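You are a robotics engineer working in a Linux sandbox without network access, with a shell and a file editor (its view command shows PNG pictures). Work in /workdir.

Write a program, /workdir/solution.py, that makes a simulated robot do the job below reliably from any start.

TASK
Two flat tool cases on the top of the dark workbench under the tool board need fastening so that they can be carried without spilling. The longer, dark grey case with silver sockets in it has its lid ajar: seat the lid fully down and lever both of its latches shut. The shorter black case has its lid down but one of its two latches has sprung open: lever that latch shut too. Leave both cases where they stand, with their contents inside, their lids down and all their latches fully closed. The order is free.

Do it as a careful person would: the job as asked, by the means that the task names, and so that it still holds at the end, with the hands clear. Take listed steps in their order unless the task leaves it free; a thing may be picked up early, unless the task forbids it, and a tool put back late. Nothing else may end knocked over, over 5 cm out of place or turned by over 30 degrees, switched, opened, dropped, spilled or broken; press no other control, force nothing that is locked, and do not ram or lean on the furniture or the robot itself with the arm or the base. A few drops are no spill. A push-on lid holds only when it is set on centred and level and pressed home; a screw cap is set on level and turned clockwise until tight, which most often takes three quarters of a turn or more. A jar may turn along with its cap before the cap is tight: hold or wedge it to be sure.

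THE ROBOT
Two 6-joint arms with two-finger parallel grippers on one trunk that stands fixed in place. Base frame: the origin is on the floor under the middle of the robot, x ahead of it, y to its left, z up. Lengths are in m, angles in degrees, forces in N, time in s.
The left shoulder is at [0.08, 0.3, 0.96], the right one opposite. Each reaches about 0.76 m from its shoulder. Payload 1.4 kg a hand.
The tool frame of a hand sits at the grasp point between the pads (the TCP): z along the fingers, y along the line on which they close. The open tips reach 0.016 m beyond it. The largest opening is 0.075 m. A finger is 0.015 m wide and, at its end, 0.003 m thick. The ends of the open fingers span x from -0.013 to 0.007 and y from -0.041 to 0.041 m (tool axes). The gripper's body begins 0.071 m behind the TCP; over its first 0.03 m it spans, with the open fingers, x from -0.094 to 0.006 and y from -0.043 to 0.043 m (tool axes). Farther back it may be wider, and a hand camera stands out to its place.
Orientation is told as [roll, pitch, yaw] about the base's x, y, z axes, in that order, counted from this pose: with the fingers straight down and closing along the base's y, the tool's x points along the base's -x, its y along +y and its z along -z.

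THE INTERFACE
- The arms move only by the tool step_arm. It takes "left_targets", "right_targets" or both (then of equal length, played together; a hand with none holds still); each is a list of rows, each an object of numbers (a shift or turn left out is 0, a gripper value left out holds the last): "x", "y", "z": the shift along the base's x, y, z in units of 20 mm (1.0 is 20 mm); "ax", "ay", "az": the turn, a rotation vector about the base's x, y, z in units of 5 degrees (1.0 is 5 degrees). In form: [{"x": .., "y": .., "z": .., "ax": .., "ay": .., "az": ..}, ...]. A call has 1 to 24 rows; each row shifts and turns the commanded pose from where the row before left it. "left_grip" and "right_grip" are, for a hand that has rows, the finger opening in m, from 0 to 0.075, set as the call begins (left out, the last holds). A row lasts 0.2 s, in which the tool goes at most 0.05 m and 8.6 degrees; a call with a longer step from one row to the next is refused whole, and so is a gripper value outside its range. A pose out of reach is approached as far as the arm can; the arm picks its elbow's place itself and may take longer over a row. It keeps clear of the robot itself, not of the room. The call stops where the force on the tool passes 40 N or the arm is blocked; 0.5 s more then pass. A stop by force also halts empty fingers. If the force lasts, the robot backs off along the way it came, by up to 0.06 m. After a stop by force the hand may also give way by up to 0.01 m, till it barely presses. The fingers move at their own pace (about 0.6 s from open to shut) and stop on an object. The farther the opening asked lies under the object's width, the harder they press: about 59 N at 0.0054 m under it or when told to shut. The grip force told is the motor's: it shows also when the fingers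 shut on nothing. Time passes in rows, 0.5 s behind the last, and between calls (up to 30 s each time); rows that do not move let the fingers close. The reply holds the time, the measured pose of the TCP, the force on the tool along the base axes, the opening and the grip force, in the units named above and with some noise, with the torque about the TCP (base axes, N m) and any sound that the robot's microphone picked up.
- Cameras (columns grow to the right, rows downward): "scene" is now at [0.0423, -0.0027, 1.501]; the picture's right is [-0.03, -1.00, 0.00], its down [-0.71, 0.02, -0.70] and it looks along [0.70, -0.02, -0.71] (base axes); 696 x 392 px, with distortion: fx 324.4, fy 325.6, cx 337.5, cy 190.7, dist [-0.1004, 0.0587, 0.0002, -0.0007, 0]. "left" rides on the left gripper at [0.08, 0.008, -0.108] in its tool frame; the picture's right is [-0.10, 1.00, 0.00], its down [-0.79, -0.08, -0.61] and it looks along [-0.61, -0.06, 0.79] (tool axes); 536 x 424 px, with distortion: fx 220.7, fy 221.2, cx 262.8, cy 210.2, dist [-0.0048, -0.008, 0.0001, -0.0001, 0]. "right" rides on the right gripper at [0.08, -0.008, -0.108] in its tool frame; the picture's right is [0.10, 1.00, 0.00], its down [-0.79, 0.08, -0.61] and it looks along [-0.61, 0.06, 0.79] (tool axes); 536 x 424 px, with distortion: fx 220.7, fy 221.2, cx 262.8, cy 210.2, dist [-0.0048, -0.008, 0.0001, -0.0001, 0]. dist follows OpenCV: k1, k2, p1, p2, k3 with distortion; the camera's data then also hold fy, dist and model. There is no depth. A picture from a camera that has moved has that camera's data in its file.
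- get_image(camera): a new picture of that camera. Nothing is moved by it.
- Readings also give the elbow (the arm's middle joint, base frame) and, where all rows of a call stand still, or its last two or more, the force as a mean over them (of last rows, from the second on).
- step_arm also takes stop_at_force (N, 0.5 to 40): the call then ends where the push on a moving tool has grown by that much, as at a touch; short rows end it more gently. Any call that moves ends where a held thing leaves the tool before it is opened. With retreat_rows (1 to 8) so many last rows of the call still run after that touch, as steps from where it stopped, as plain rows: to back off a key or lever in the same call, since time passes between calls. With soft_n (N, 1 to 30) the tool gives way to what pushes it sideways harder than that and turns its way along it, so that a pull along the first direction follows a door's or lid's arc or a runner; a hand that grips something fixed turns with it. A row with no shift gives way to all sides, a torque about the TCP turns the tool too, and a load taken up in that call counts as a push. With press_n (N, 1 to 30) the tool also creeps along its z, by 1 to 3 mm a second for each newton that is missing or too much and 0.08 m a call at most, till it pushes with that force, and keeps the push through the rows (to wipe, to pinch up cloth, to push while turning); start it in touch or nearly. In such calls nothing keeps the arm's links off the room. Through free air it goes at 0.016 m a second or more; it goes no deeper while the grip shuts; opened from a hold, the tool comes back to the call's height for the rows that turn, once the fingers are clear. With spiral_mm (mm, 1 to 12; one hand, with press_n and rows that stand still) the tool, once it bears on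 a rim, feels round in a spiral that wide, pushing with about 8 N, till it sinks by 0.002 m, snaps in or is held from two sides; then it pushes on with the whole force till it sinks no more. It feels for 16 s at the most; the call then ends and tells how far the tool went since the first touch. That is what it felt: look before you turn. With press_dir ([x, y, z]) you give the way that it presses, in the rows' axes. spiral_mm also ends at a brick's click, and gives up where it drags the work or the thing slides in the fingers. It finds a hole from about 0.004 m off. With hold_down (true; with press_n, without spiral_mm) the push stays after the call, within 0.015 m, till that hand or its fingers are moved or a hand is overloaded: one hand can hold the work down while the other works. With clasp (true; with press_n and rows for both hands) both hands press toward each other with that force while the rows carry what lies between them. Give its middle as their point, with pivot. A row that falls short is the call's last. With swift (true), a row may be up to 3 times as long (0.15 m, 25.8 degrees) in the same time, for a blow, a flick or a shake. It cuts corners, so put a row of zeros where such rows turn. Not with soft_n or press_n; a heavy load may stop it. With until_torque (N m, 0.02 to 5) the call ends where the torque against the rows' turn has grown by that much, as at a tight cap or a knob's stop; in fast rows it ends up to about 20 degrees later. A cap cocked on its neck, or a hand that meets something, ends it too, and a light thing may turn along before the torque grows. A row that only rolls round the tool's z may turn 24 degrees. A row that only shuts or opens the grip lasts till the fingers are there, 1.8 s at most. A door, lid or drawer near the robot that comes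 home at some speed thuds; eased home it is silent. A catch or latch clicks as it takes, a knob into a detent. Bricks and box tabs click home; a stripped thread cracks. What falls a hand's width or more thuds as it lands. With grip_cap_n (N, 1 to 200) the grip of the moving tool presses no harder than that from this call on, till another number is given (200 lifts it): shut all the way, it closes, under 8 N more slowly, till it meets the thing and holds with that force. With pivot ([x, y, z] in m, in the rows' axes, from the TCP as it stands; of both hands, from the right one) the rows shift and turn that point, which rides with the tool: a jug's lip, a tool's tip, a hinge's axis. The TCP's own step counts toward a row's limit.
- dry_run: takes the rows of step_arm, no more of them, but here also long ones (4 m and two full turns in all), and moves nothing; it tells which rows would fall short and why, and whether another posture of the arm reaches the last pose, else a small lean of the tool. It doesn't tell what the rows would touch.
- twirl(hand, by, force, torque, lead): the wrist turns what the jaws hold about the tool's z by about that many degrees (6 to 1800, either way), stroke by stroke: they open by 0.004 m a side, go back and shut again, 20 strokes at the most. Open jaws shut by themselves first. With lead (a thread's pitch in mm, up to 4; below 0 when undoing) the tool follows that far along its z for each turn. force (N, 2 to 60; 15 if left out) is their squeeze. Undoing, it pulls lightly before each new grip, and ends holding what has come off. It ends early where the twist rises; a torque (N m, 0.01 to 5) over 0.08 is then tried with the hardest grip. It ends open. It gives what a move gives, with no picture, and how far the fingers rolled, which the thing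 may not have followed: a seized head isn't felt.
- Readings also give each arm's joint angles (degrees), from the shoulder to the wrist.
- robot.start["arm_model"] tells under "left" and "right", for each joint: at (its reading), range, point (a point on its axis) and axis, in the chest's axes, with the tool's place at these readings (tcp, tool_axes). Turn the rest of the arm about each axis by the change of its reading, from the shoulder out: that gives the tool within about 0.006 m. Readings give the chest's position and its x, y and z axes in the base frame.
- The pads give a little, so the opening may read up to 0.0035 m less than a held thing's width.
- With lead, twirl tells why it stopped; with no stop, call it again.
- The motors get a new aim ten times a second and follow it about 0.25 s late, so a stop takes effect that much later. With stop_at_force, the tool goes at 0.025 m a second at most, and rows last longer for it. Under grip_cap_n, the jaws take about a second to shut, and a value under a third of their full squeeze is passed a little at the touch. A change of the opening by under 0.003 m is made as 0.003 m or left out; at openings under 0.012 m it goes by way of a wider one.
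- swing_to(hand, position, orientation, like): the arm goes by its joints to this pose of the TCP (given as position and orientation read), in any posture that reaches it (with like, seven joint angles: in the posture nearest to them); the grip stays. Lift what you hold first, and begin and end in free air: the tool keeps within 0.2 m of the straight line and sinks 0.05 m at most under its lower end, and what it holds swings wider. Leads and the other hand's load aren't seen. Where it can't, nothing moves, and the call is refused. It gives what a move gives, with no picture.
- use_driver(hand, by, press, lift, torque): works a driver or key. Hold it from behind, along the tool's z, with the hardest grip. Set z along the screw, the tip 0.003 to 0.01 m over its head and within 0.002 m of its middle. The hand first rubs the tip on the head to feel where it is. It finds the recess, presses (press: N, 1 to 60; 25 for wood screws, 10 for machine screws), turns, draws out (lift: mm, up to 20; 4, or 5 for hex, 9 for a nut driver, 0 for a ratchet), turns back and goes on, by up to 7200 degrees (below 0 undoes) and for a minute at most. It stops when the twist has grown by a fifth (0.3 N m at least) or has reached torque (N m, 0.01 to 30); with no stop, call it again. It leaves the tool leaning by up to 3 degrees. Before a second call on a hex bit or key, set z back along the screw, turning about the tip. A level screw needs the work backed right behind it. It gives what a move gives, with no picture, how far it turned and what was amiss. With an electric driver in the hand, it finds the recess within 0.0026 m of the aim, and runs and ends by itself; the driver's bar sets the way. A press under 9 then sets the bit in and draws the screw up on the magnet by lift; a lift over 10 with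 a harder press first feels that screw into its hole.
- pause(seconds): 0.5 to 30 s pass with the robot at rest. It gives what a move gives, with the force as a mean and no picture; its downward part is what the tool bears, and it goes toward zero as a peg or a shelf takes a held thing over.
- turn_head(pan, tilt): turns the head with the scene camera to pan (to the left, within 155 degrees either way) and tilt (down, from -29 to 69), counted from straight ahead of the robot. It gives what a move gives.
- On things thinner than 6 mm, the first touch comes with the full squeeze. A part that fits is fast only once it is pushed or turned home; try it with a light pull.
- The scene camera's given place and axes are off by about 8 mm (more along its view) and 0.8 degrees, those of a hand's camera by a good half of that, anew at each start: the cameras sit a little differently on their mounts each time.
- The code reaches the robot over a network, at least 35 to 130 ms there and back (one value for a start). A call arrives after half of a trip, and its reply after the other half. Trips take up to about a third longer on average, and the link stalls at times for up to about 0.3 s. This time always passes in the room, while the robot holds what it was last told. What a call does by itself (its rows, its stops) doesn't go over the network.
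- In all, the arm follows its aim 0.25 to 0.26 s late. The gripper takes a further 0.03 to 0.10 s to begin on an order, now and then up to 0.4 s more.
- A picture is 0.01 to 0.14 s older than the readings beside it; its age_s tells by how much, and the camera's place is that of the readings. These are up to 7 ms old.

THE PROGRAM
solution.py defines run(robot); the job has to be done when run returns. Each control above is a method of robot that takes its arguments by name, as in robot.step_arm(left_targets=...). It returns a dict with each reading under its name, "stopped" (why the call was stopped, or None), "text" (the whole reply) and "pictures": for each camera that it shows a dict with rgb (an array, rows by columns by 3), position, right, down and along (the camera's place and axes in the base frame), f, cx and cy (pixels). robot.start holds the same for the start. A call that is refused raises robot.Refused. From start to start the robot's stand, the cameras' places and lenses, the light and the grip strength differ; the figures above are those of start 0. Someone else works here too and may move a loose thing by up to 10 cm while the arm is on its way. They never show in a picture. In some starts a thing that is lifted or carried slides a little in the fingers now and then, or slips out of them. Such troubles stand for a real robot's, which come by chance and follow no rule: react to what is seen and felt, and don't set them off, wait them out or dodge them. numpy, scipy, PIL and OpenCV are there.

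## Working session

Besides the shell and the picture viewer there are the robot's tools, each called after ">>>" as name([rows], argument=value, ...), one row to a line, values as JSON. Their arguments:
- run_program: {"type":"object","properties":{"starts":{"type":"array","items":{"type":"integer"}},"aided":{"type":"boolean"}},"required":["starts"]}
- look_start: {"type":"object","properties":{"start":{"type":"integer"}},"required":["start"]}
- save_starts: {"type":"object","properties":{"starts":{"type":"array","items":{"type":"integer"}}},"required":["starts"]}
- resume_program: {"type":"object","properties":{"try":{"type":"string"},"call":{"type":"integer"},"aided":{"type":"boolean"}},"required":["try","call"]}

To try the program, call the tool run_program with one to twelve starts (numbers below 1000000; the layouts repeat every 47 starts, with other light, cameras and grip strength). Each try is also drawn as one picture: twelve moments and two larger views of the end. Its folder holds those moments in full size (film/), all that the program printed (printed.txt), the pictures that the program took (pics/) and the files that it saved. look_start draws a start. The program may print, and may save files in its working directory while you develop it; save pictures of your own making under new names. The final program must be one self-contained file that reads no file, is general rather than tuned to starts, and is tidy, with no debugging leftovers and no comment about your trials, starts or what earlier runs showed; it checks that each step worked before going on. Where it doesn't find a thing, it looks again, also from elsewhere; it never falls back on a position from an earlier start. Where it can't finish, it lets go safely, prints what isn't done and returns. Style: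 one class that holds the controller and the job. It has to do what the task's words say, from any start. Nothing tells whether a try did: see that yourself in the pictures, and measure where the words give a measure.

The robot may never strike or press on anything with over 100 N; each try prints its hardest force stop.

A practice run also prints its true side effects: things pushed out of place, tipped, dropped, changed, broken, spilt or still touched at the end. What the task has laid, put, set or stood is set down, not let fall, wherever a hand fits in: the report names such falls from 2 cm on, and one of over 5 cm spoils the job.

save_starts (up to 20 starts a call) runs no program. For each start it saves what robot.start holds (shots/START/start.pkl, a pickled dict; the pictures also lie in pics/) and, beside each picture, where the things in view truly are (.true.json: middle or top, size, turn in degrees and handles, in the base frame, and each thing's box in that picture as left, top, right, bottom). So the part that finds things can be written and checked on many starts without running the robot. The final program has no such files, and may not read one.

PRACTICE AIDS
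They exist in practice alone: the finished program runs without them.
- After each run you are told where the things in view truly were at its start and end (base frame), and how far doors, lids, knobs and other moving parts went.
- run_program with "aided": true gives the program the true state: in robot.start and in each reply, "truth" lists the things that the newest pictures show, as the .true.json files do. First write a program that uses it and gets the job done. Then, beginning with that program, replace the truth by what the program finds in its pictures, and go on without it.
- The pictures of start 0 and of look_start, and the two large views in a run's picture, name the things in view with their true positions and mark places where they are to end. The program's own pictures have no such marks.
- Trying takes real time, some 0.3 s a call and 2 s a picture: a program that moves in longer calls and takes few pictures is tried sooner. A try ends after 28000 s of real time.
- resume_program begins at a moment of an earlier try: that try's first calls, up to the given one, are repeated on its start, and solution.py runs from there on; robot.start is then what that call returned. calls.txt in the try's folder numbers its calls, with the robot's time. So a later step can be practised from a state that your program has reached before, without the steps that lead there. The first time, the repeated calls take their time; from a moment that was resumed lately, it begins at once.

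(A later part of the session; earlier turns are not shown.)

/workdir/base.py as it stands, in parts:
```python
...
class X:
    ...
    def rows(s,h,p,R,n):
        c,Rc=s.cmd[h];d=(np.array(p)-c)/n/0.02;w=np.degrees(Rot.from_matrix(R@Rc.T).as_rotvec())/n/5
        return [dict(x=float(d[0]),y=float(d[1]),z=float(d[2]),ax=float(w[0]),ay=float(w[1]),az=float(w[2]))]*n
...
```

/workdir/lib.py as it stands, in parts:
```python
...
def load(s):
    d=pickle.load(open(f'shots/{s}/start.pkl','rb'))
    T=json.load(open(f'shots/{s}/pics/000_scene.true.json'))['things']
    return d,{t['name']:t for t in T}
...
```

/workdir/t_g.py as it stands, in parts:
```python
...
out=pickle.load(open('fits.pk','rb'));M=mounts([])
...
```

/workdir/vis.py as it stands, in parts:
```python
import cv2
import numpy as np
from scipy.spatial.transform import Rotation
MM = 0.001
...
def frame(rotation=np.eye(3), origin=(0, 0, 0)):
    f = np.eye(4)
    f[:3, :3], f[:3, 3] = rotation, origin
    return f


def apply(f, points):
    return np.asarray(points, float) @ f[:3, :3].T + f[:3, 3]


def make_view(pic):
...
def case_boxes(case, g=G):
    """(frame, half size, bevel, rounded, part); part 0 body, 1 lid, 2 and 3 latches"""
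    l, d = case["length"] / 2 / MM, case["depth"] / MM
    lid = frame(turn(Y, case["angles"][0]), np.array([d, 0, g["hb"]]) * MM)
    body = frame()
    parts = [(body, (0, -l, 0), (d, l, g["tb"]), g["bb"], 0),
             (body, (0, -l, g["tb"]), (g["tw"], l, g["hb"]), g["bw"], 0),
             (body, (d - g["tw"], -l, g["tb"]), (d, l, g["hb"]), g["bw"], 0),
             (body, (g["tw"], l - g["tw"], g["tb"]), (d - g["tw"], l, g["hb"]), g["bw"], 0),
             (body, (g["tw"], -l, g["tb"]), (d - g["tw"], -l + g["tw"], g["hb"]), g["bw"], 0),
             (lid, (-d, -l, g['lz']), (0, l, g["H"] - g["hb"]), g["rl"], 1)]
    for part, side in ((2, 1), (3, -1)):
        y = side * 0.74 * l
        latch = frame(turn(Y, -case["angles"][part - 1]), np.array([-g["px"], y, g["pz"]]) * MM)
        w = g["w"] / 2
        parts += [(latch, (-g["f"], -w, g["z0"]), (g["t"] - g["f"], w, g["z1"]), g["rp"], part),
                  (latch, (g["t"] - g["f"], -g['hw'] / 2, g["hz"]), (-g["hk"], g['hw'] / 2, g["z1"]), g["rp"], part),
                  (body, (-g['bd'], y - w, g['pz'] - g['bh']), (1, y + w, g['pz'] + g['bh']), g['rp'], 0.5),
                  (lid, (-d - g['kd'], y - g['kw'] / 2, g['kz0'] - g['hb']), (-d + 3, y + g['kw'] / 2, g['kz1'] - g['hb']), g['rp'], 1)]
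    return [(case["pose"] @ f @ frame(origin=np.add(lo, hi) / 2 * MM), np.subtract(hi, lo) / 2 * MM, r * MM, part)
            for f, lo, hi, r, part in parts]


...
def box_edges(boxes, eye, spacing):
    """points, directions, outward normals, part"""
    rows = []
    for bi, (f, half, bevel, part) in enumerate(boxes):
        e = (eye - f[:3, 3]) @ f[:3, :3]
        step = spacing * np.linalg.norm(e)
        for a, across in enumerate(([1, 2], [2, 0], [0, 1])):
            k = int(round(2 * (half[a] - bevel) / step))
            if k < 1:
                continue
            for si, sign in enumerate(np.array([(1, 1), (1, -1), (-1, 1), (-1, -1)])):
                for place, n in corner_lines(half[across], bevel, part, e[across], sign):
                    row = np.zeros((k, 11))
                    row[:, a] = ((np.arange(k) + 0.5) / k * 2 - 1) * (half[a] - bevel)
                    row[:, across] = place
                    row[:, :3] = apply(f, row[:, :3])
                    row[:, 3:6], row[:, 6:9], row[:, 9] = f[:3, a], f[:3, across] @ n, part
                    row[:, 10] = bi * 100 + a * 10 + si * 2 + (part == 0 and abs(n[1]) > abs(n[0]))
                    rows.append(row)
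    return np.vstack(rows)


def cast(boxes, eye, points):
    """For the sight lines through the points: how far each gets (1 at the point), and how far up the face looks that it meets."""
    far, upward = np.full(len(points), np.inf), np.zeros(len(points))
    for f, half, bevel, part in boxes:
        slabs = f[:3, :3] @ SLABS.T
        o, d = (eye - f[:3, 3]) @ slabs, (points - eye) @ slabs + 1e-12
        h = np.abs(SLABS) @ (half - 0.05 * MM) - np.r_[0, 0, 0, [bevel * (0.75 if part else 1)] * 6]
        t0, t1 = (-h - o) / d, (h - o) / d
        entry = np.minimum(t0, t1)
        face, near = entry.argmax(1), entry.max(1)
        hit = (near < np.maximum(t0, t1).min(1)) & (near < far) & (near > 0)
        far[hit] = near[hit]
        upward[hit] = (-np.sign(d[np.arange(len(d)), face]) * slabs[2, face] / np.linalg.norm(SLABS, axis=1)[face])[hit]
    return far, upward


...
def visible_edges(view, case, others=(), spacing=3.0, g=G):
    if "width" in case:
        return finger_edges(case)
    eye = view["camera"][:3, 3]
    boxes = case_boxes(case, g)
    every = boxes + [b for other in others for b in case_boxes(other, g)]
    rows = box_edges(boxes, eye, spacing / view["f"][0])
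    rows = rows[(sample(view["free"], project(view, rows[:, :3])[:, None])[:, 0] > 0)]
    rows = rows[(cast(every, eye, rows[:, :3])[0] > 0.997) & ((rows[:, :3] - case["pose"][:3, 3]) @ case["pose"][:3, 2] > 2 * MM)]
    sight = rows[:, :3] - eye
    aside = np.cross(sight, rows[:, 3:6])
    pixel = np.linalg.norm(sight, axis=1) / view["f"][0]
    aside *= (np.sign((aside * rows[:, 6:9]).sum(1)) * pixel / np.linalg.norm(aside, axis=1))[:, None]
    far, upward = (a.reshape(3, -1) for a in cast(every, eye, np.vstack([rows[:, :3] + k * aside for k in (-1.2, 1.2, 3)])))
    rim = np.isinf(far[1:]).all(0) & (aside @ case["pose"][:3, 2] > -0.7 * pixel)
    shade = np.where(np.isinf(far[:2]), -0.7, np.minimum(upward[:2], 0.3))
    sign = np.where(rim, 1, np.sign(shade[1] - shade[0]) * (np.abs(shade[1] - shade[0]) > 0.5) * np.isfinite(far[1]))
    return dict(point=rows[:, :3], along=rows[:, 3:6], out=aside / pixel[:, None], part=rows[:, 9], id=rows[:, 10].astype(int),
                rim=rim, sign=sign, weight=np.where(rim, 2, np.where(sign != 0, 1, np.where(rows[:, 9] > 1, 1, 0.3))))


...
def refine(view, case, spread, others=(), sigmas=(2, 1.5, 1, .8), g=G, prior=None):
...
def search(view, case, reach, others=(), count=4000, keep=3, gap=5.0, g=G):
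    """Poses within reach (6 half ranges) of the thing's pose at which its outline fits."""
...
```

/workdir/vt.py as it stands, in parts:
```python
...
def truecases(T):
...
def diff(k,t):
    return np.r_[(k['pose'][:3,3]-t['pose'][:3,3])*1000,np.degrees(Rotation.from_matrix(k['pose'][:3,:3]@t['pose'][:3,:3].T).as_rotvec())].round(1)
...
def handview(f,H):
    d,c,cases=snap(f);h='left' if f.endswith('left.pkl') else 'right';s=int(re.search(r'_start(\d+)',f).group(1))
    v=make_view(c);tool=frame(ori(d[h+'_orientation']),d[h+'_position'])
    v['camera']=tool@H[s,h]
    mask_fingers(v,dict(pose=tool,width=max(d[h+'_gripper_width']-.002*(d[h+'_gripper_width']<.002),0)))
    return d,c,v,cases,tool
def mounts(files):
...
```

View /workdir/v/a.png

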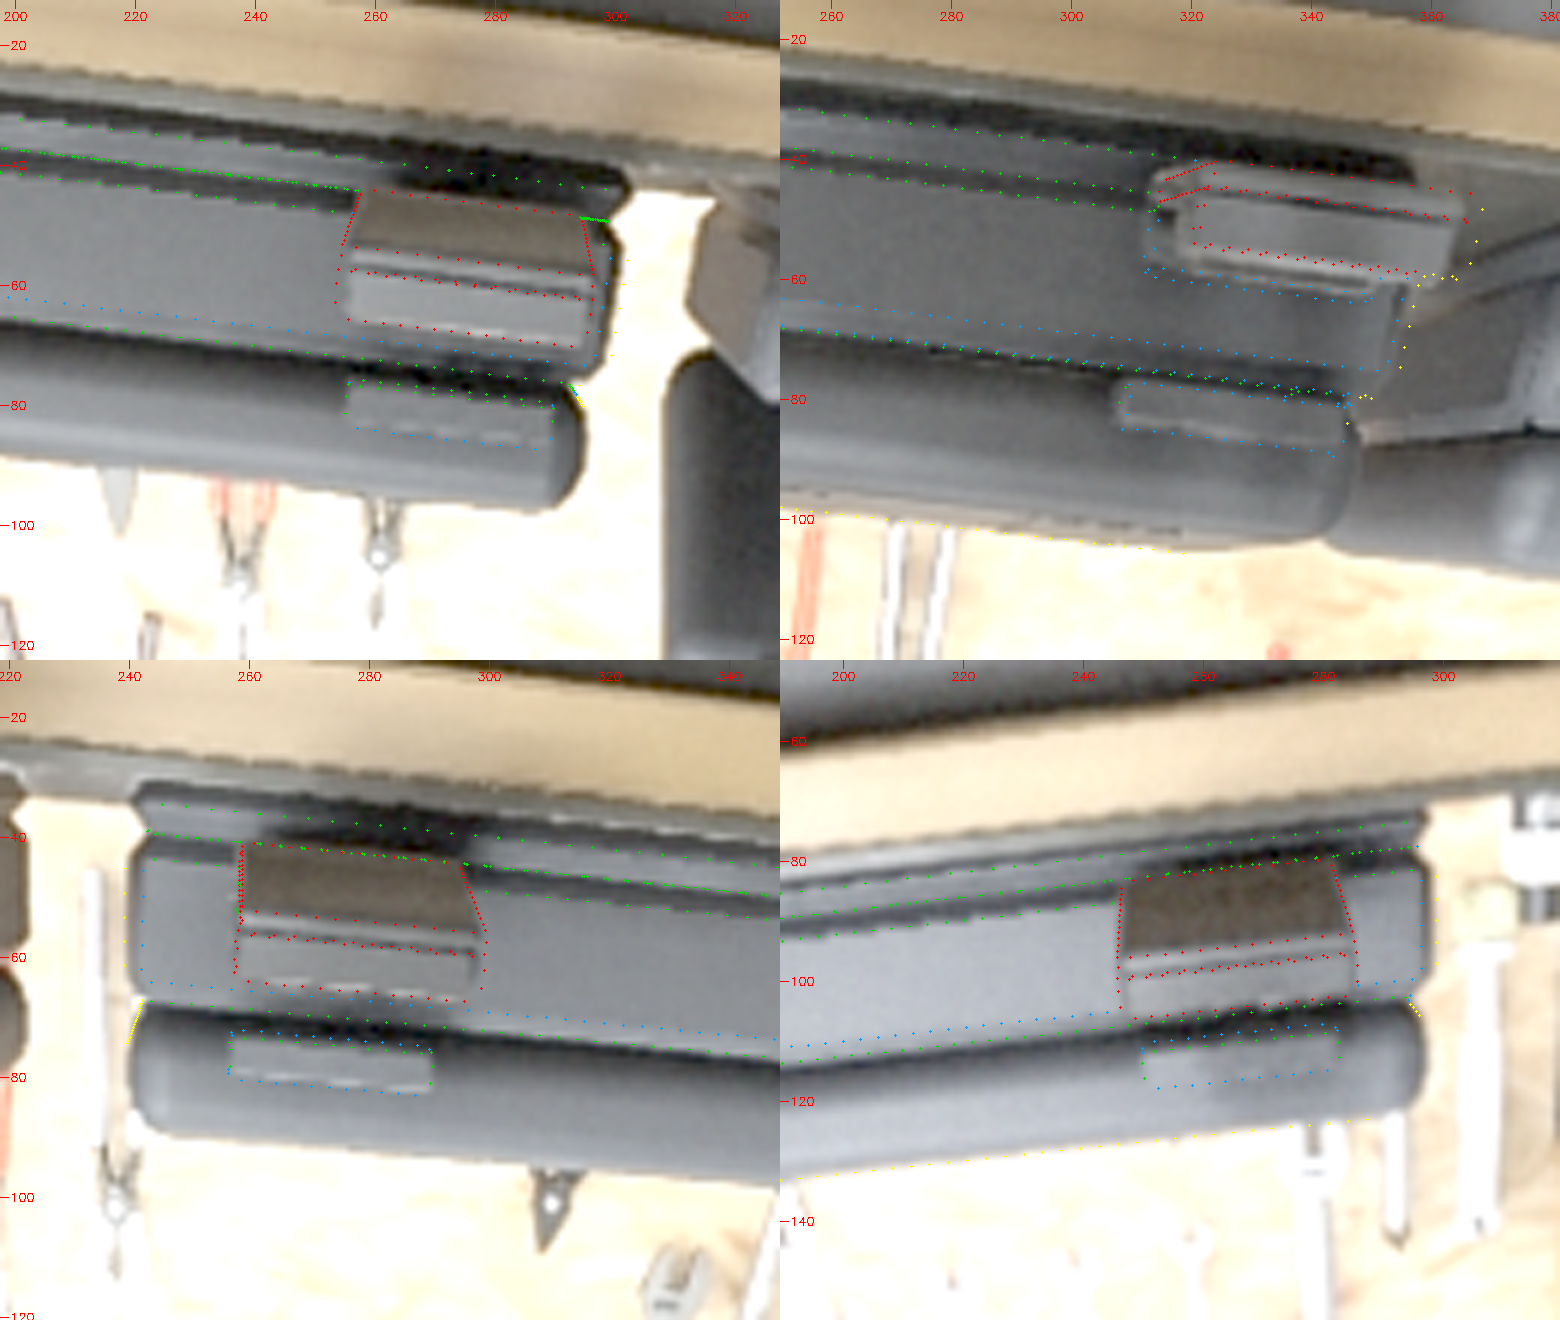

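```bash
cd /workdir && python - <<'EOF'
import re,pickle
s=open('vis.py').read()
g=pickle.load(open('g.pk','rb'));g.update(dl=0.,dll=0.,lf=0.)
s=re.sub(r"G = dict\(.*?\)\nFINGER","G = dict(%s)\nFINGER"%', '.join('%s=%.1f'%kv for kv in g.items()),s,flags=re.S)
s=s.replace("""    parts = [(body, (0, -l, 0), (d, l, g["tb"]), g["bb"], 0),""","""    l0, l1, l = l, l + g['dll'], l + g['dl']
    parts = [(body, (0, -l, 0), (d, l, g["tb"]), g["bb"], 0),""")
s=s.replace("(lid, (-d, -l, g['lz']), (0, l, g","(lid, (-d + g['lf'], -l1, g['lz']), (-g['lf'], l1, g").replace("y = side * 0.74 * l","y = side * 0.74 * l0")
s=s.replace("""                    rows.append(row)
    return np.vstack(rows)
""","""                    rows.append(row)
        if bevel > 5 * MM:
            rows += [round_corner(f, half, bevel, part, e, np.array(sign), bi * 100 + 10000 * (1 + i)) for i, sign in enumerate(itertools.product((1, -1), repeat=3))]
    return np.vstack(rows)


def round_corner(f, half, radius, part, eye, sign, name):
    centre = (half - radius) * sign
    sight = (eye - centre) / np.linalg.norm(eye - centre)
    u = np.cross(sight, Z)
    u /= np.linalg.norm(u)
    angle = np.radians(np.arange(0, 360, 15))[:, None]
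    n = np.cos(angle) * u + np.sin(angle) * np.cross(sight, u)
    n += sight * radius / np.linalg.norm(eye - centre)
    row = np.c_[apply(f, centre + n * radius), np.cross(sight, n) @ f[:3, :3].T, n @ f[:3, :3].T, np.full(len(n), part), name + np.arange(len(n))]
    return row[(n * sign > 0).all(1)]
""")
s=s.replace("import cv2\n","import itertools\nimport cv2\n",1)
s=s.replace("np.r_[0, 0, 0, [bevel * (0.75 if part else 1)] * 6]","np.r_[[bevel * 0.05] * 3, [bevel * (0.8 if part else 1)] * 6]")
s=s.replace("""    rows = rows[(cast(every, eye, rows[:, :3])[0] > 0.997)""","""    rows = rows[(cast(every, eye, rows[:, :3] + 0.6 * MM * rows[:, 6:9] * (rows[:, 9:10] == 1))[0] > 0.997)""")
open('vis.py','w').write(s)
EOF
cat > t_e.py <<'EOF'
from vt import *
import time,sys
fs=sorted(glob.glob('runs/026_start*/snap_*_[ADG]_*[tt].pkl'))
M=mounts(fs);ims=[];out={}
g=pickle.load(open('g.pk','rb')) if os.path.exists('g.pk') else G
sp=np.r_[[.02]*3,[.04]*3,[.001]*3]
last={}
for f in sorted(glob.glob('runs/026_start*/snap_*_[A-I]_*[tt].pkl'),key=lambda f:(f[:15],f[-8:],f)):
    d,c,v,(S,B),tool=handview(f,M)
    tgt,oth=(B,S) if re.search('_[ABCDK]_right',f) else (S,B)
    t=time.time();pr=tgt
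    if f not in fs: pr=dict(tgt,pose=E@tgt['pose'])
    oo=[dict(oth,pose=pr['pose']@np.linalg.inv(tgt['pose'])@oth['pose'])] if oth else []
    reach=np.r_[.03,.03,.035,.07,.07,.07] if f in fs else np.r_[.005,.012,.012,.06,.06,.06]
    ks=[refine(v,k,sp,oo,prior=pr,g=g) for k in search(v,pr,reach,oo,g=g)]
    k=max(ks,key=lambda x:x['match']);out[f]=k
    if f in fs: E=k['pose']@np.linalg.inv(tgt['pose'])
    side=-1 if re.search('_[GHI]_',f) else 1;pt=[0,side*.37*k['length'],.03]
    print(f[14:15],f[23:-4].ljust(9),((apply(k['pose'],pt)-apply(tgt['pose'],pt))*1000).round(1),diff(k,tgt)[3:],' '.join('%.2f'%x['match'] for x in ks),(k['error'][:6]*np.r_[[1000]*3,[57]*3]).round(1))
pickle.dump(out,open('fits.pk','wb'))
EOF
rm g.pk; python t_e.py > /dev/null; python t_g.py 4 H,tb,rl,bb,bw,w,f,t,z0,z1,hk,kz0,kz1,kd,kw,hw,lz,dl,dll,lf,bd,bh; python t_e.py
```

```text
0.685 H=49.7 tb=7.3 rl=8.9 bb=3.7 bw=3.0 w=33.0 f=6.6 t=2.6 z0=-1.7 z1=33.2 hk=-1.8 kz0=31.7 kz1=37.5 kd=4.8 kw=32.9 hw=33.7 lz=-0.3 dl=-0.3 dll=-1.0 lf=0.5 bd=5.9 bh=3.8
0.692 H=49.6 tb=7.3 rl=9.1 bb=3.6 bw=3.0 w=33.0 f=6.4 t=2.5 z0=-1.8 z1=33.1 hk=-2.0 kz0=31.7 kz1=37.5 kd=4.9 kw=33.2 hw=33.6 lz=-0.3 dl=-0.4 dll=-0.9 lf=0.3 bd=6.1 bh=3.8
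0.692 H=49.6 tb=7.3 rl=8.9 bb=3.7 bw=3.0 w=32.9 f=6.4 t=2.6 z0=-1.7 z1=33.0 hk=-2.0 kz0=31.6 kz1=37.6 kd=4.7 kw=33.2 hw=33.6 lz=0.1 dl=-0.5 dll=-1.0 lf=0.6 bd=6.3 bh=3.9
0.695 H=49.6 tb=7.3 rl=9.2 bb=3.7 bw=3.0 w=32.9 f=6.4 t=2.6 z0=-1.7 z1=33.0 hk=-2.0 kz0=31.6 kz1=37.6 kd=4.7 kw=33.2 hw=33.6 lz=-0.5 dl=-0.6 dll=-1.0 lf=0.3 bd=6.3 bh=3.9
[0.07 0.04 0.3  0.03 0.04 0.14 0.07 0.06 0.12 0.11 0.07 0.07 0.14 0.21 0.31 0.22 0.09 0.1  0.14 0.23 0.54 0.1 ]
0 _A_right  [-4.9  1.   8.2] [ 1.4 -3.2  0.7] 0.69 0.69 0.69 [0.7 0.3 0.1 0.1 0.3 0.5]
0 _B_right  [-3.5 -1.  10.5] [ 1.2 -1.7 -0.8] 0.69 0.69 0.69 [0.9 0.5 0.2 0.1 0.2 0.4]
0 _C_right  [-9.1 -1.6  9. ] [ 1.2 -2.8 -0.5] 0.68 0.68 0.68 [1.2 0.4 0.2 0.1 0.2 0.3]
0 _D_right  [0.3 2.4 8.8] [ 1.  -2.1 -0.5] 0.68 0.68 0.54 [0.7 0.3 0.1 0.1 0.2 0.5]
0 _G_right  [-3.5 -1.1  9.1] [ 1.8 -2.7 -0.3] 0.68 0.68 0.68 [0.8 0.3 0.2 0.1 0.3 0.3]
0 _H_right  [5.  1.1 5.4] [ 2.   3.1 -0.8] 0.28 0.28 0.49 [2.5 0.6 0.6 0.1 0.3 0.4]
0 _I_right  [-6.6 -5.5  8. ] [ 2.  -1.5  0.2] 0.69 0.68 0.69 [1.4 0.4 0.2 0.1 0.3 0.3]
0 _A_left   [-4.7 -0.6 18.2] [-2.7 -3.6  0.1] 0.72 0.72 0.72 [0.6 0.3 0.1 0.1 0.2 0.2]
0 _B_left   [-8.1 -1.3 13.8] [-2.9 -2.  -0.6] 0.77 0.76 0.77 [0.9 0.3 0.2 0.1 0.2 0.3]
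0 _D_left   [-6.2 -1.3 19.1] [-2.7 -4.3  0.3] 0.71 0.71 0.16 [0.8 0.3 0.2 0.1 0.3 0.4]
0 _E_left   [-8.2 -2.5 13.9] [-2.9 -2.1 -0.4] 0.79 0.79 0.79 [2.2 0.5 0.4 0.1 0.3 0.4]
0 _F_left   [-11.3   2.5  12.4] [-2.5 -2.5 -0.6] 0.76 0.76 0.76 [1.2 0.4 0.2 0.1 0.2 0.3]
1 _A_right  [  7.6   2.5 -21.9] [0.1 1.3 2.3] 0.74 0.75 0.45 [0.7 0.3 0.1 0.1 0.1 0.5]
1 _B_right  [ 11.6   2.9 -20.5] [0.2 2.3 1.4] 0.73 0.73 0.73 [1.1 0.4 0.3 0.2 0.2 0.4]
1 _C_right  [ 13.5   1.9 -19. ] [0.4 1.8 1.5] 0.70 0.70 0.70 [0.9 0.4 0.1 0.1 0.3 0.3]
1 _D_right  [  3.6   0.5 -20.1] [0.7 2.5 0.5] 0.73 0.73 0.73 [0.6 0.3 0.1 0.1 0.2 0.5]
1 _G_right  [  8.6   2.1 -17.7] [-0.2  0.7  0.7] 0.70 0.70 0.71 [0.8 0.3 0.1 0.1 0.2 0.4]
1 _H_right  [ 22.2   5.7 -18.3] [-0.3  6.7 -1.9] 0.35 0.34 0.48 [2.5 0.7 0.7 0.2 0.3 0.5]
1 _I_right  [ 15.9  -0.4 -13.7] [-0.2  1.8  1.6] 0.77 0.77 0.77 [1.6 0.5 0.2 0.1 0.3 0.4]
1 _A_left   [ 10.3   2.1 -22.4] [-0.7  2.   0.9] 0.70 0.70 0.70 [0.5 0.3 0.1 0.  0.1 0.2]
1 _B_left   [ 10.8   1.9 -21.2] [-0.2  2.9  0.9] 0.67 0.67 0.67 [0.8 0.3 0.3 0.1 0.2 0.3]
1 _D_left   [  8.7   3.4 -23.5] [-0.8  1.6  1. ] 0.70 0.70 0.69 [0.8 0.3 0.1 0.1 0.2 0.4]
1 _E_left   [ -1.    5.6 -19.3] [-0.8 -3.4 -0.3] 0.50 0.57 0.39 [1.8 0.5 0.5 0.1 0.3 0.3]
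1 _F_left   [ 12.7   3.5 -20.6] [-0.5  3.   0.1] 0.78 0.78 0.78 [1.4 0.5 0.2 0.1 0.3 0.3]
2 _A_right  [  2.1   1.2 -11.4] [ 1.2 -0.7  0.3] 0.74 0.74 0.37 [0.6 0.3 0.1 0.1 0.3 0.5]
2 _B_right  [  5.9   0.  -10.3] [ 1.3  1.2 -0.6] 0.72 0.72 0.72 [0.9 0.4 0.2 0.2 0.2 0.4]
2 _C_right  [ 6.   0.5 -9.1] [ 1.6  0.8 -0.2] 0.72 0.72 0.72 [0.7 0.4 0.1 0.1 0.2 0.3]
2 _D_right  [ 2.7  1.4 -9.3] [ 1.1  0.8 -0.9] 0.76 0.76 0.76 [0.7 0.3 0.1 0.1 0.2 0.5]
2 _G_right  [ 2.3  0.3 -9.5] [ 1.1 -0.4 -1. ] 0.72 0.72 0.72 [0.7 0.2 0.1 0.1 0.2 0.3]
2 _H_right  [ 10.    4.8 -10.3] [ 0.9  5.7 -3. ] 0.30 0.29 0.49 [1.5 0.5 0.4 0.1 0.3 0.4]
2 _I_right  [ 5.  -3.2 -7.5] [ 1.3  0.6 -0.5] 0.76 0.76 0.76 [1.3 0.4 0.2 0.1 0.2 0.3]
2 _A_left   [ 10.2   1.3 -22.1] [-1.8  2.   0.4] 0.71 0.71 0.71 [0.6 0.3 0.1 0.  0.2 0.2]
2 _B_left   [ 10.8   1.8 -21.8] [-1.4  3.3  0.5] 0.71 0.71 0.71 [0.9 0.3 0.3 0.1 0.3 0.3]
2 _D_left   [  8.3   1.7 -22.2] [-1.8  1.5  0.4] 0.72 0.72 0.72 [0.8 0.3 0.1 0.1 0.2 0.4]
2 _E_left   [  8.2   2.4 -21.9] [-1.4  2.   0.3] 0.38 0.38 0.67 [2.3 0.5 0.7 0.1 0.3 0.3]
2 _F_left   [ 12.3   2.3 -19.9] [-1.6  3.7  0.3] 0.79 0.79 0.79 [1.4 0.4 0.3 0.1 0.3 0.3]
3 _A_right  [ 1.2 -0.9 -4.9] [ 0.2 -1.7  0.4] 0.68 0.68 0.68 [0.6 0.3 0.1 0.1 0.1 0.5]
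3 _B_right  [ 3.8 -0.6 -4.5] [ 0.1  0.2 -0.4] 0.65 0.65 0.65 [0.8 0.4 0.2 0.1 0.2 0.3]
3 _C_right  [ 3.2 -0.1 -4.2] [ 0.3 -0.3 -0.5] 0.65 0.65 0.65 [0.7 0.3 0.1 0.1 0.2 0.3]
3 _D_right  [ 1.4 -0.  -4.1] [-0.2  0.  -0.5] 0.67 0.67 0.67 [0.6 0.3 0.1 0.1 0.2 0.5]
3 _G_right  [ 1.8 -2.5 -3.3] [ 0.3 -1.  -0.7] 0.68 0.68 0.68 [0.7 0.3 0.1 0.1 0.2 0.3]
3 _H_right  [ 3.1 -2.3 -2.4] [0.6 0.4 0.1] 0.52 0.45 0.54 [1.2 0.4 0.3 0.1 0.2 0.3]
3 _I_right  [ 3.6 -2.6 -2.2] [ 0.4  0.3 -0.2] 0.70 0.70 0.70 [1.2 0.4 0.1 0.1 0.2 0.3]
3 _A_left   [2.4 2.1 1.1] [ 1.  -1.4  0.3] 0.72 0.72 0.38 [0.6 0.3 0.1 0.1 0.2 0.2]
3 _B_left   [-1.2  0.2  1.8] [ 1.2 -0.1  0.2] 0.71 0.71 0.71 [0.9 0.3 0.2 0.1 0.2 0.3]
3 _D_left   [1.4 1.9 1.6] [ 1.  -2.2  0.2] 0.71 0.71 0.71 [0.8 0.3 0.1 0.1 0.3 0.4]
3 _E_left   [-5.6  2.5  2.2] [ 0.8 -2.  -0.9] 0.69 0.69 0.69 [2.2 0.6 0.5 0.1 0.3 0.4]
3 _F_left   [-1.2  1.8 -0.6] [ 1.3 -0.2  0.1] 0.75 0.75 0.75 [1.3 0.5 0.2 0.1 0.2 0.3]
```

```bash
cd /workdir && python - <<'EOF'
import pickle,re
from vt import *
out=pickle.load(open('fits.pk','rb'));out={f:k for f,k in out.items() if k['match']>.64 and not re.search('_[EH]_',f)}
pickle.dump(out,open('fits.pk','wb'))
EOF
python t_g.py 4 H,tb,rl,bb,bw,w,f,t,z0,z1,hk,kz0,kz1,kd,kw,hw,lz,dl,dll,lf,bd,bh | tail -2
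cat > t_s.py <<'EOF'
from vt import *
import time,sys
g=pickle.load(open('g.pk','rb'))
ims=[]
for s in range(0,40,2):
    d,T=lib.load(s);c=d['pictures']['scene'];v=make_view(c);tr=truecases(T)
    for t,ang in zip(tr,([30,80,80],[0,0,0])):
        if t is None: continue
        t0=time.time()
        pr=dict(t,pose=frame(origin=(.65,0,1.07)),angles=np.array(ang,float))
        ks=search(v,pr,np.r_[.2,.45,.08,0,0,.2],count=40000,keep=6,gap=3.5,g=g)
        ks=[refine(v,k,np.r_[[.03]*3,.02,.02,.1,.05,.001,.001],g=g) for k in ks]
        print(s,t['length'],'%.1f'%(time.time()-t0),' | '.join('%.2f %.2f %d'%(k['outline'],k['match'],np.linalg.norm(diff(k,t)[:3])) for k in ks),diff(ks[0],t))
EOF
python t_s.py
```

```text
0.715 H=49.6 tb=7.4 rl=9.5 bb=3.7 bw=3.0 w=32.9 f=6.2 t=2.7 z0=-1.7 z1=33.0 hk=-2.2 kz0=31.7 kz1=37.6 kd=4.7 kw=33.1 hw=33.6 lz=-0.5 dl=-0.6 dll=-0.9 lf=0.3 bd=5.7 bh=3.8
[0.07 0.04 0.31 0.03 0.04 0.14 0.07 0.06 0.12 0.11 0.07 0.07 0.15 0.21 0.32 0.23 0.11 0.11 0.15 0.23 0.57 0.11]
0 0.26 0.6 0.67 0.55 16 | 0.67 0.55 16 | 0.67 0.55 16 | 0.61 0.55 16 | 0.43 0.35 76 | 0.42 0.38 342 [ 0.9 16.  -4.9  0.5  0.4  0.6]
0 0.19 0.5 0.63 0.59 25 | 0.63 0.59 25 | 0.63 0.60 24 | 0.51 0.41 251 | 0.51 0.41 252 | 0.49 0.40 363 [-13.7  20.7   5.2  -0.4   0.8  -2.3]
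2 0.26 0.6 0.67 0.55 6 | 0.67 0.55 6 | 0.67 0.55 6 | 0.62 0.55 6 | 0.44 0.39 346 | 0.43 0.43 128 [ 4.6 -5.   0.4 -0.2  0.3  0.1]
2 0.19 0.5 0.64 0.66 19 | 0.64 0.66 19 | 0.63 0.66 19 | 0.62 0.66 19 | 0.61 0.47 385 | 0.61 0.48 385 [-15.    0.4  12.6  -1.    1.2  -2. ]
4 0.26 0.6 0.71 0.52 11 | 0.71 0.52 11 | 0.71 0.53 10 | 0.71 0.53 10 | 0.70 0.52 10 | 0.69 0.54 11 [ 1.7 -6.1 -9.1 -0.3 -0.4 -0.7]
4 0.19 0.5 0.62 0.66 15 | 0.62 0.66 15 | 0.62 0.66 15 | 0.62 0.66 15 | 0.60 0.66 16 | 0.59 0.46 406 [-15.4  -1.    3.1  -0.4   1.2  -1.9]
6 0.26 0.6 0.70 0.54 23 | 0.70 0.54 23 | 0.70 0.53 23 | 0.60 0.54 23 | 0.52 0.55 23 | 0.43 0.41 337 [10.1 18.7  9.1  0.9 -0.1  1.2]
6 0.19 0.6 0.68 0.68 26 | 0.68 0.68 26 | 0.68 0.68 26 | 0.67 0.68 26 | 0.62 0.51 399 | 0.62 0.51 399 [-2.2 22.1 15.1  0.2  0.9 -0.8]
8 0.26 0.6 0.71 0.51 15 | 0.71 0.51 15 | 0.71 0.51 16 | 0.63 0.51 16 | 0.47 0.44 241 | 0.47 0.38 342 [11.5  9.8 -5.1  0.7 -0.1  1.6]
8 0.19 0.5 0.65 0.63 17 | 0.65 0.63 17 | 0.65 0.63 17 | 0.63 0.63 16 | 0.60 0.47 386 | 0.53 0.44 238 [-4.4 15.3  6.1 -0.5  1.3 -1.5]
10 0.26 0.6 0.70 0.52 12 | 0.70 0.52 12 | 0.70 0.52 13 | 0.70 0.52 12 | 0.69 0.51 12 | 0.69 0.52 12 [ -2.   -7.  -10.6  -0.2   0.6   0.4]
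10 0.19 0.6 0.64 0.61 17 | 0.64 0.61 17 | 0.64 0.61 17 | 0.54 0.41 370 | 0.51 0.41 228 | 0.51 0.42 232 [-17.5  -1.7   1.5  -1.    1.7  -2.4]
12 0.26 0.6 0.67 0.41 11 | 0.66 0.40 10 | 0.66 0.42 8 | 0.65 0.41 11 | 0.65 0.41 13 | 0.55 0.44 18 [10.7  0.6 -2.7  0.1 -1.7  0. ]
12 0.19 0.5 0.63 0.59 9 | 0.63 0.59 9 | 0.63 0.59 9 | 0.62 0.49 405 | 0.51 0.46 257 | 0.48 0.39 332 [ 1.   5.4  7.3 -0.6  1.2 -1.7]
14 0.26 0.7 0.68 0.54 11 | 0.68 0.55 11 | 0.68 0.55 11 | 0.42 0.32 105 | 0.40 0.36 350 | 0.39 0.32 113 [-11.4   0.7   0.6   0.2   0.3   0.4]
14 0.19 0.5 0.58 0.62 24 | 0.58 0.62 24 | 0.58 0.62 24 | 0.58 0.62 24 | 0.54 0.62 23 | 0.47 0.46 106 [-22.1   4.5   8.3  -0.1   1.   -0.5]
16 0.26 0.6 0.68 0.55 10 | 0.68 0.55 10 | 0.68 0.55 10 | 0.64 0.53 10 | 0.48 0.56 11 | 0.44 0.43 57 [ 4.3 -4.  -9.  -0.2  0.1  0.9]
16 0.19 0.6 0.66 0.50 376 | 0.66 0.50 376 | 0.64 0.64 8 | 0.64 0.65 8 | 0.53 0.48 415 | 0.44 0.37 578 [-154.4  343.2  -13.4    2.     1.3    5.7]
18 0.26 0.7 0.66 0.51 7 | 0.66 0.51 8 | 0.66 0.51 7 | 0.60 0.51 9 | 0.48 0.40 211 | 0.44 0.31 232 [ 6.3  1.  -4.1 -0.4  0.3  0.4]
18 0.19 0.5 0.61 0.43 389 | 0.59 0.63 10 | 0.59 0.63 10 | 0.47 0.34 328 | 0.46 0.40 314 | 0.42 0.33 588 [-139.3  363.6  -17.8    2.     2.5    5.3]
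20 0.26 0.7 0.69 0.56 15 | 0.69 0.55 15 | 0.69 0.56 15 | 0.66 0.56 15 | 0.51 0.22 180 | 0.50 0.25 180 [ -1.5 -15.7  -1.6  -0.1   1.2  -0.2]
20 0.19 0.5 0.59 0.64 19 | 0.53 0.41 373 | 0.49 0.47 319 | 0.48 0.35 303 | 0.45 0.38 300 | 0.44 0.35 266 [-13.8 -11.7   7.6  -0.1   1.1  -1.4]
22 0.26 0.6 0.67 0.45 20 | 0.67 0.43 20 | 0.66 0.46 22 | 0.65 0.42 19 | 0.56 0.46 24 | 0.47 0.35 148 [19.1  3.6 -6.7  0.1 -0.3  0.6]
22 0.19 0.6 0.64 0.61 9 | 0.64 0.61 9 | 0.64 0.61 9 | 0.59 0.45 381 | 0.58 0.45 382 | 0.57 0.61 9 [ 2.2  7.5  5.5 -0.6  1.5 -0.9]
24 0.26 0.7 0.66 0.55 29 | 0.66 0.55 29 | 0.66 0.56 29 | 0.58 0.55 29 | 0.49 0.40 242 | 0.46 0.32 143 [ 10.3  18.8 -20.2   0.5   1.1   1.8]
24 0.19 0.5 0.56 0.61 26 | 0.56 0.61 26 | 0.56 0.61 26 | 0.50 0.39 350 | 0.49 0.29 302 | 0.49 0.29 303 [  4.5  22.4 -12.9   0.1   1.3   0.3]
26 0.26 0.7 0.67 0.54 13 | 0.67 0.55 12 | 0.66 0.54 12 | 0.66 0.54 13 | 0.58 0.55 13 | 0.50 0.42 233 [ 9.1 -9.6 -0.8  0.1  0.   0.3]
26 0.19 0.6 0.65 0.68 13 | 0.65 0.68 13 | 0.64 0.68 13 | 0.58 0.68 14 | 0.58 0.68 13 | 0.50 0.50 210 [-8.3 -5.5  9.6 -0.8  1.2 -2.5]
28 0.26 0.6 0.69 0.56 9 | 0.69 0.56 9 | 0.69 0.55 9 | 0.69 0.55 9 | 0.41 0.37 345 | 0.41 0.37 344 [ 1.7  2.4  9.5 -0.2 -0.5  1.3]
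28 0.19 0.6 0.61 0.45 406 | 0.58 0.44 406 | 0.58 0.65 18 | 0.58 0.65 18 | 0.58 0.65 18 | 0.48 0.48 311 [-131.9  384.3  -14.2    1.3    2.9    3.8]
30 0.26 0.6 0.69 0.55 8 | 0.69 0.55 8 | 0.69 0.55 8 | 0.69 0.54 8 | 0.61 0.55 8 | 0.45 0.45 332 [ 5.7  0.3  6.5  0.8 -0.3 -0. ]
30 0.19 0.6 0.64 0.66 22 | 0.64 0.66 22 | 0.64 0.66 22 | 0.60 0.66 23 | 0.56 0.66 21 | 0.50 0.35 532 [-15.2   4.4  15.9  -0.3   1.4  -2.1]
32 0.26 0.7 0.69 0.60 14 | 0.69 0.60 14 | 0.66 0.60 13 | 0.47 0.40 83 | 0.47 0.40 84 | 0.45 0.36 216 [-10.8   1.6   9.1   0.4   0.9   0.4]
32 0.19 0.5 0.58 0.65 26 | 0.58 0.65 26 | 0.58 0.64 26 | 0.57 0.43 405 | 0.56 0.65 26 | 0.49 0.42 313 [-20.9   5.9  14.3   0.1   1.1  -1.4]
34 0.26 0.6 0.69 0.51 10 | 0.69 0.51 10 | 0.69 0.51 10 | 0.69 0.51 11 | 0.54 0.41 200 | 0.54 0.41 202 [ 1.2  5.   9.7  0.9 -0.4  0. ]
34 0.19 0.6 0.62 0.62 20 | 0.62 0.62 20 | 0.62 0.63 20 | 0.59 0.42 404 | 0.59 0.47 403 | 0.46 0.38 318 [-11.5   9.3  13.8   0.3   0.7  -1.7]
36 0.26 0.7 0.68 0.52 19 | 0.68 0.51 19 | 0.68 0.50 19 | 0.68 0.51 19 | 0.67 0.51 19 | 0.62 0.55 20 [16.1 -5.3  9.6  0.4 -0.3 -0.3]
36 0.19 0.5 0.60 0.64 21 | 0.60 0.64 21 | 0.60 0.64 21 | 0.59 0.64 21 | 0.57 0.40 398 | 0.48 0.40 233 [-3.6  1.1 20.8 -0.4  1.3 -2.4]
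38 0.26 0.6 0.70 0.53 13 | 0.70 0.53 13 | 0.70 0.54 13 | 0.68 0.54 13 | 0.67 0.54 13 | 0.50 0.41 207 [ 9.  -8.2 -5.8 -0.5 -0.4 -0.3]
38 0.19 0.6 0.61 0.66 14 | 0.61 0.66 14 | 0.60 0.66 14 | 0.59 0.66 13 | 0.58 0.40 397 | 0.49 0.34 592 [-7.4 -2.4 12.1 -0.9  1.3 -1.1]
```

```bash
cd /workdir && cut -c1-230 runs/022_start0/printed.txt | head -40; sed -n '/^def run/,$p' runs/022_start0/solution.py; cut -c1-230 runs/024_start0/printed.txt | head -30;  sed -n '/^def run/,$p' runs/024_start0/solution.py
```

```text
pinch    l p[0.5744 0.1479 1.113 ] e[-3.  1.  1.] r[-0.5 -0.6 -0.8] F[-1.3, 0.7, -0.2] w0.0326  []  S[0.64, 0.05, 1.089]/-93.0/t0 S[-0.0, 7.9, 80.0]
59.4
load     l p[0.5743 0.1473 1.1106] e[ 4. -4. 69.] r[ -6.8 -11.5  -1.4] F[5.2, -1.7, 4.3] w0.0326  []  S[0.64, 0.05, 1.089]/-93.0/t0 S[-0.0, 7.3, 80.0]
a2       l p[0.5724 0.1474 1.1107] e[ 4. -4. 68.] r[ -7.  -11.9  -1.7] F[2.2, -1.2, 3.4] w0.0326  []  S[0.638, 0.051, 1.089]/-93.0/t0 S[-0.0, 6.6, 80.0]
      pitch 3.2 [-0.4, -0.38, 0.02] 59.6
a4       l p[0.5737 0.1475 1.111 ] e[ 5. -5. 67.] r[ -7.  -11.8  -1.4] F[-2.5, 0.3, 2.7] w0.0326  []  S[0.638, 0.051, 1.089]/-93.0/t0 S[-0.0, 4.5, 80.0]
      pitch 5.3 [-0.36, -0.62, -0.15] 59.4
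a6       l p[0.5743 0.1475 1.1118] e[ 6. -6. 67.] r[ -7.1 -12.   -1.4] F[-1.3, -0.4, 3.5] w0.0326  []  S[0.638, 0.051, 1.089]/-93.0/t0 S[-0.0, 2.8, 80.0]
      pitch 7.1 [-0.39, -0.44, -0.01] 59.3
a8       l p[0.5752 0.1473 1.1122] e[ 7. -7. 67.] r[ -7.  -12.   -1.2] F[-1.2, -1.0, 3.8] w0.0326  []  S[0.638, 0.051, 1.089]/-92.0/t0 S[-0.0, 0.8, 80.0]
      pitch 9.1 [-0.36, -0.46, -0.05] 59.2
a10      l p[0.5755 0.1472 1.1136] e[ 7. -8. 67.] r[ -7.2 -12.4  -1. ] F[-0.8, -1.8, 2.2] w0.0326  ['heard: click']  S[0.639, 0.051, 1.09]/-92.0/t1 S[-0.0, 0.6, 80.0]
      pitch 10.7 [-0.34, -0.98, -0.14] 58.5
def run(robot):
    x=X(robot);A=Arm(robot,'left')
    x.cmd['left']=(np.array([.5818,.1471,1.0976]),hand(0,0,90))
    c=x.cmd['left'][0];m=x.pose('left')[0]
    x.go('pinch',left=(((c[0]+m[0])/2,c[1],m[2]-.004),None),left_grip=0.,still=6);print(x.last['left_gripper_force'])
    x.snap('pinched','left')
    if x.last['left_gripper_width']>.02: twist(x,A,'left',amax=12)
    x.snap('twisted','left')
up       r p[0.6096 0.0226 1.1529] e[ -8.  -5. -78.] r[-4.  12.2  0.1] F[2.1, 0.3, 1.4] w0.0  []  S[0.64, 0.05, 1.089]/-93.0/t0 S[-0.0, 7.8, 80.0]
up       r p[ 0.5092 -0.0747  1.1491] e[ -9.  -2. -82.] r[-3.9 12.9 -0.3] F[6.2, 3.5, 4.1] w0.0  []  S[0.64, 0.05, 1.089]/-93.0/t0 S[-0.0, 7.8, 80.0]
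load     l p[0.5744 0.1469 1.1078] e[ 8. -6. 90.] r[ -8.3 -15.7  -1.3] F[4.7, -2.9, 7.6] w0.0326  []  S[0.639, 0.05, 1.089]/-93.0/t0 S[-0.0, 7.6, 80.0]
a2       l p[0.5735 0.147  1.1083] e[10. -7. 90.] r[ -8.5 -15.6  -1.5] F[0.2, -0.1, 5.5] w0.0326  []  S[0.639, 0.05, 1.089]/-93.0/t0 S[-0.0, 6.3, 80.0]
      pitch 3.6 [-0.41, -0.46, -0.12] 59.0
a4       l p[0.5741 0.1473 1.109 ] e[11. -8. 90.] r[ -8.7 -15.9  -1.7] F[1.9, -0.8, 6.1] w0.0326  []  S[0.639, 0.05, 1.089]/-93.0/t0 S[-0.0, 5.0, 80.0]
      pitch 5.2 [-0.4, -0.49, 0.0] 58.5
a6       l p[0.5745 0.1463 1.1156] e[ 13. -10.  95.] r[-10.4 -17.1  -1.7] F[0.2, 0.5, 0.4] w0.0323  ['stops so far: 1', 'stopped in row 2 (left hand): the arm was blocked; the commanded pose is now the measured one']  S[0.639, 0.0
      pitch 6.0 [-0.16, -0.42, 0.11] 59.5
def run(robot):
    x=X(robot);A=Arm(robot,'left')
    x.cmd['left']=(x.pose('left')[0]+[.003,-.001,-.001],hand(0,0,90))
    p,R=x.pose('right')
    x.go('up',right=(p+[0,0,.09],hand(0,20,0)))
    x.go('up',right=(x.cmd['right'][0]+[-.1,-.1,.0],None))
    twist(x,A,'left',T0=1.5,F0=5.5,amax=20,hold=False)
```

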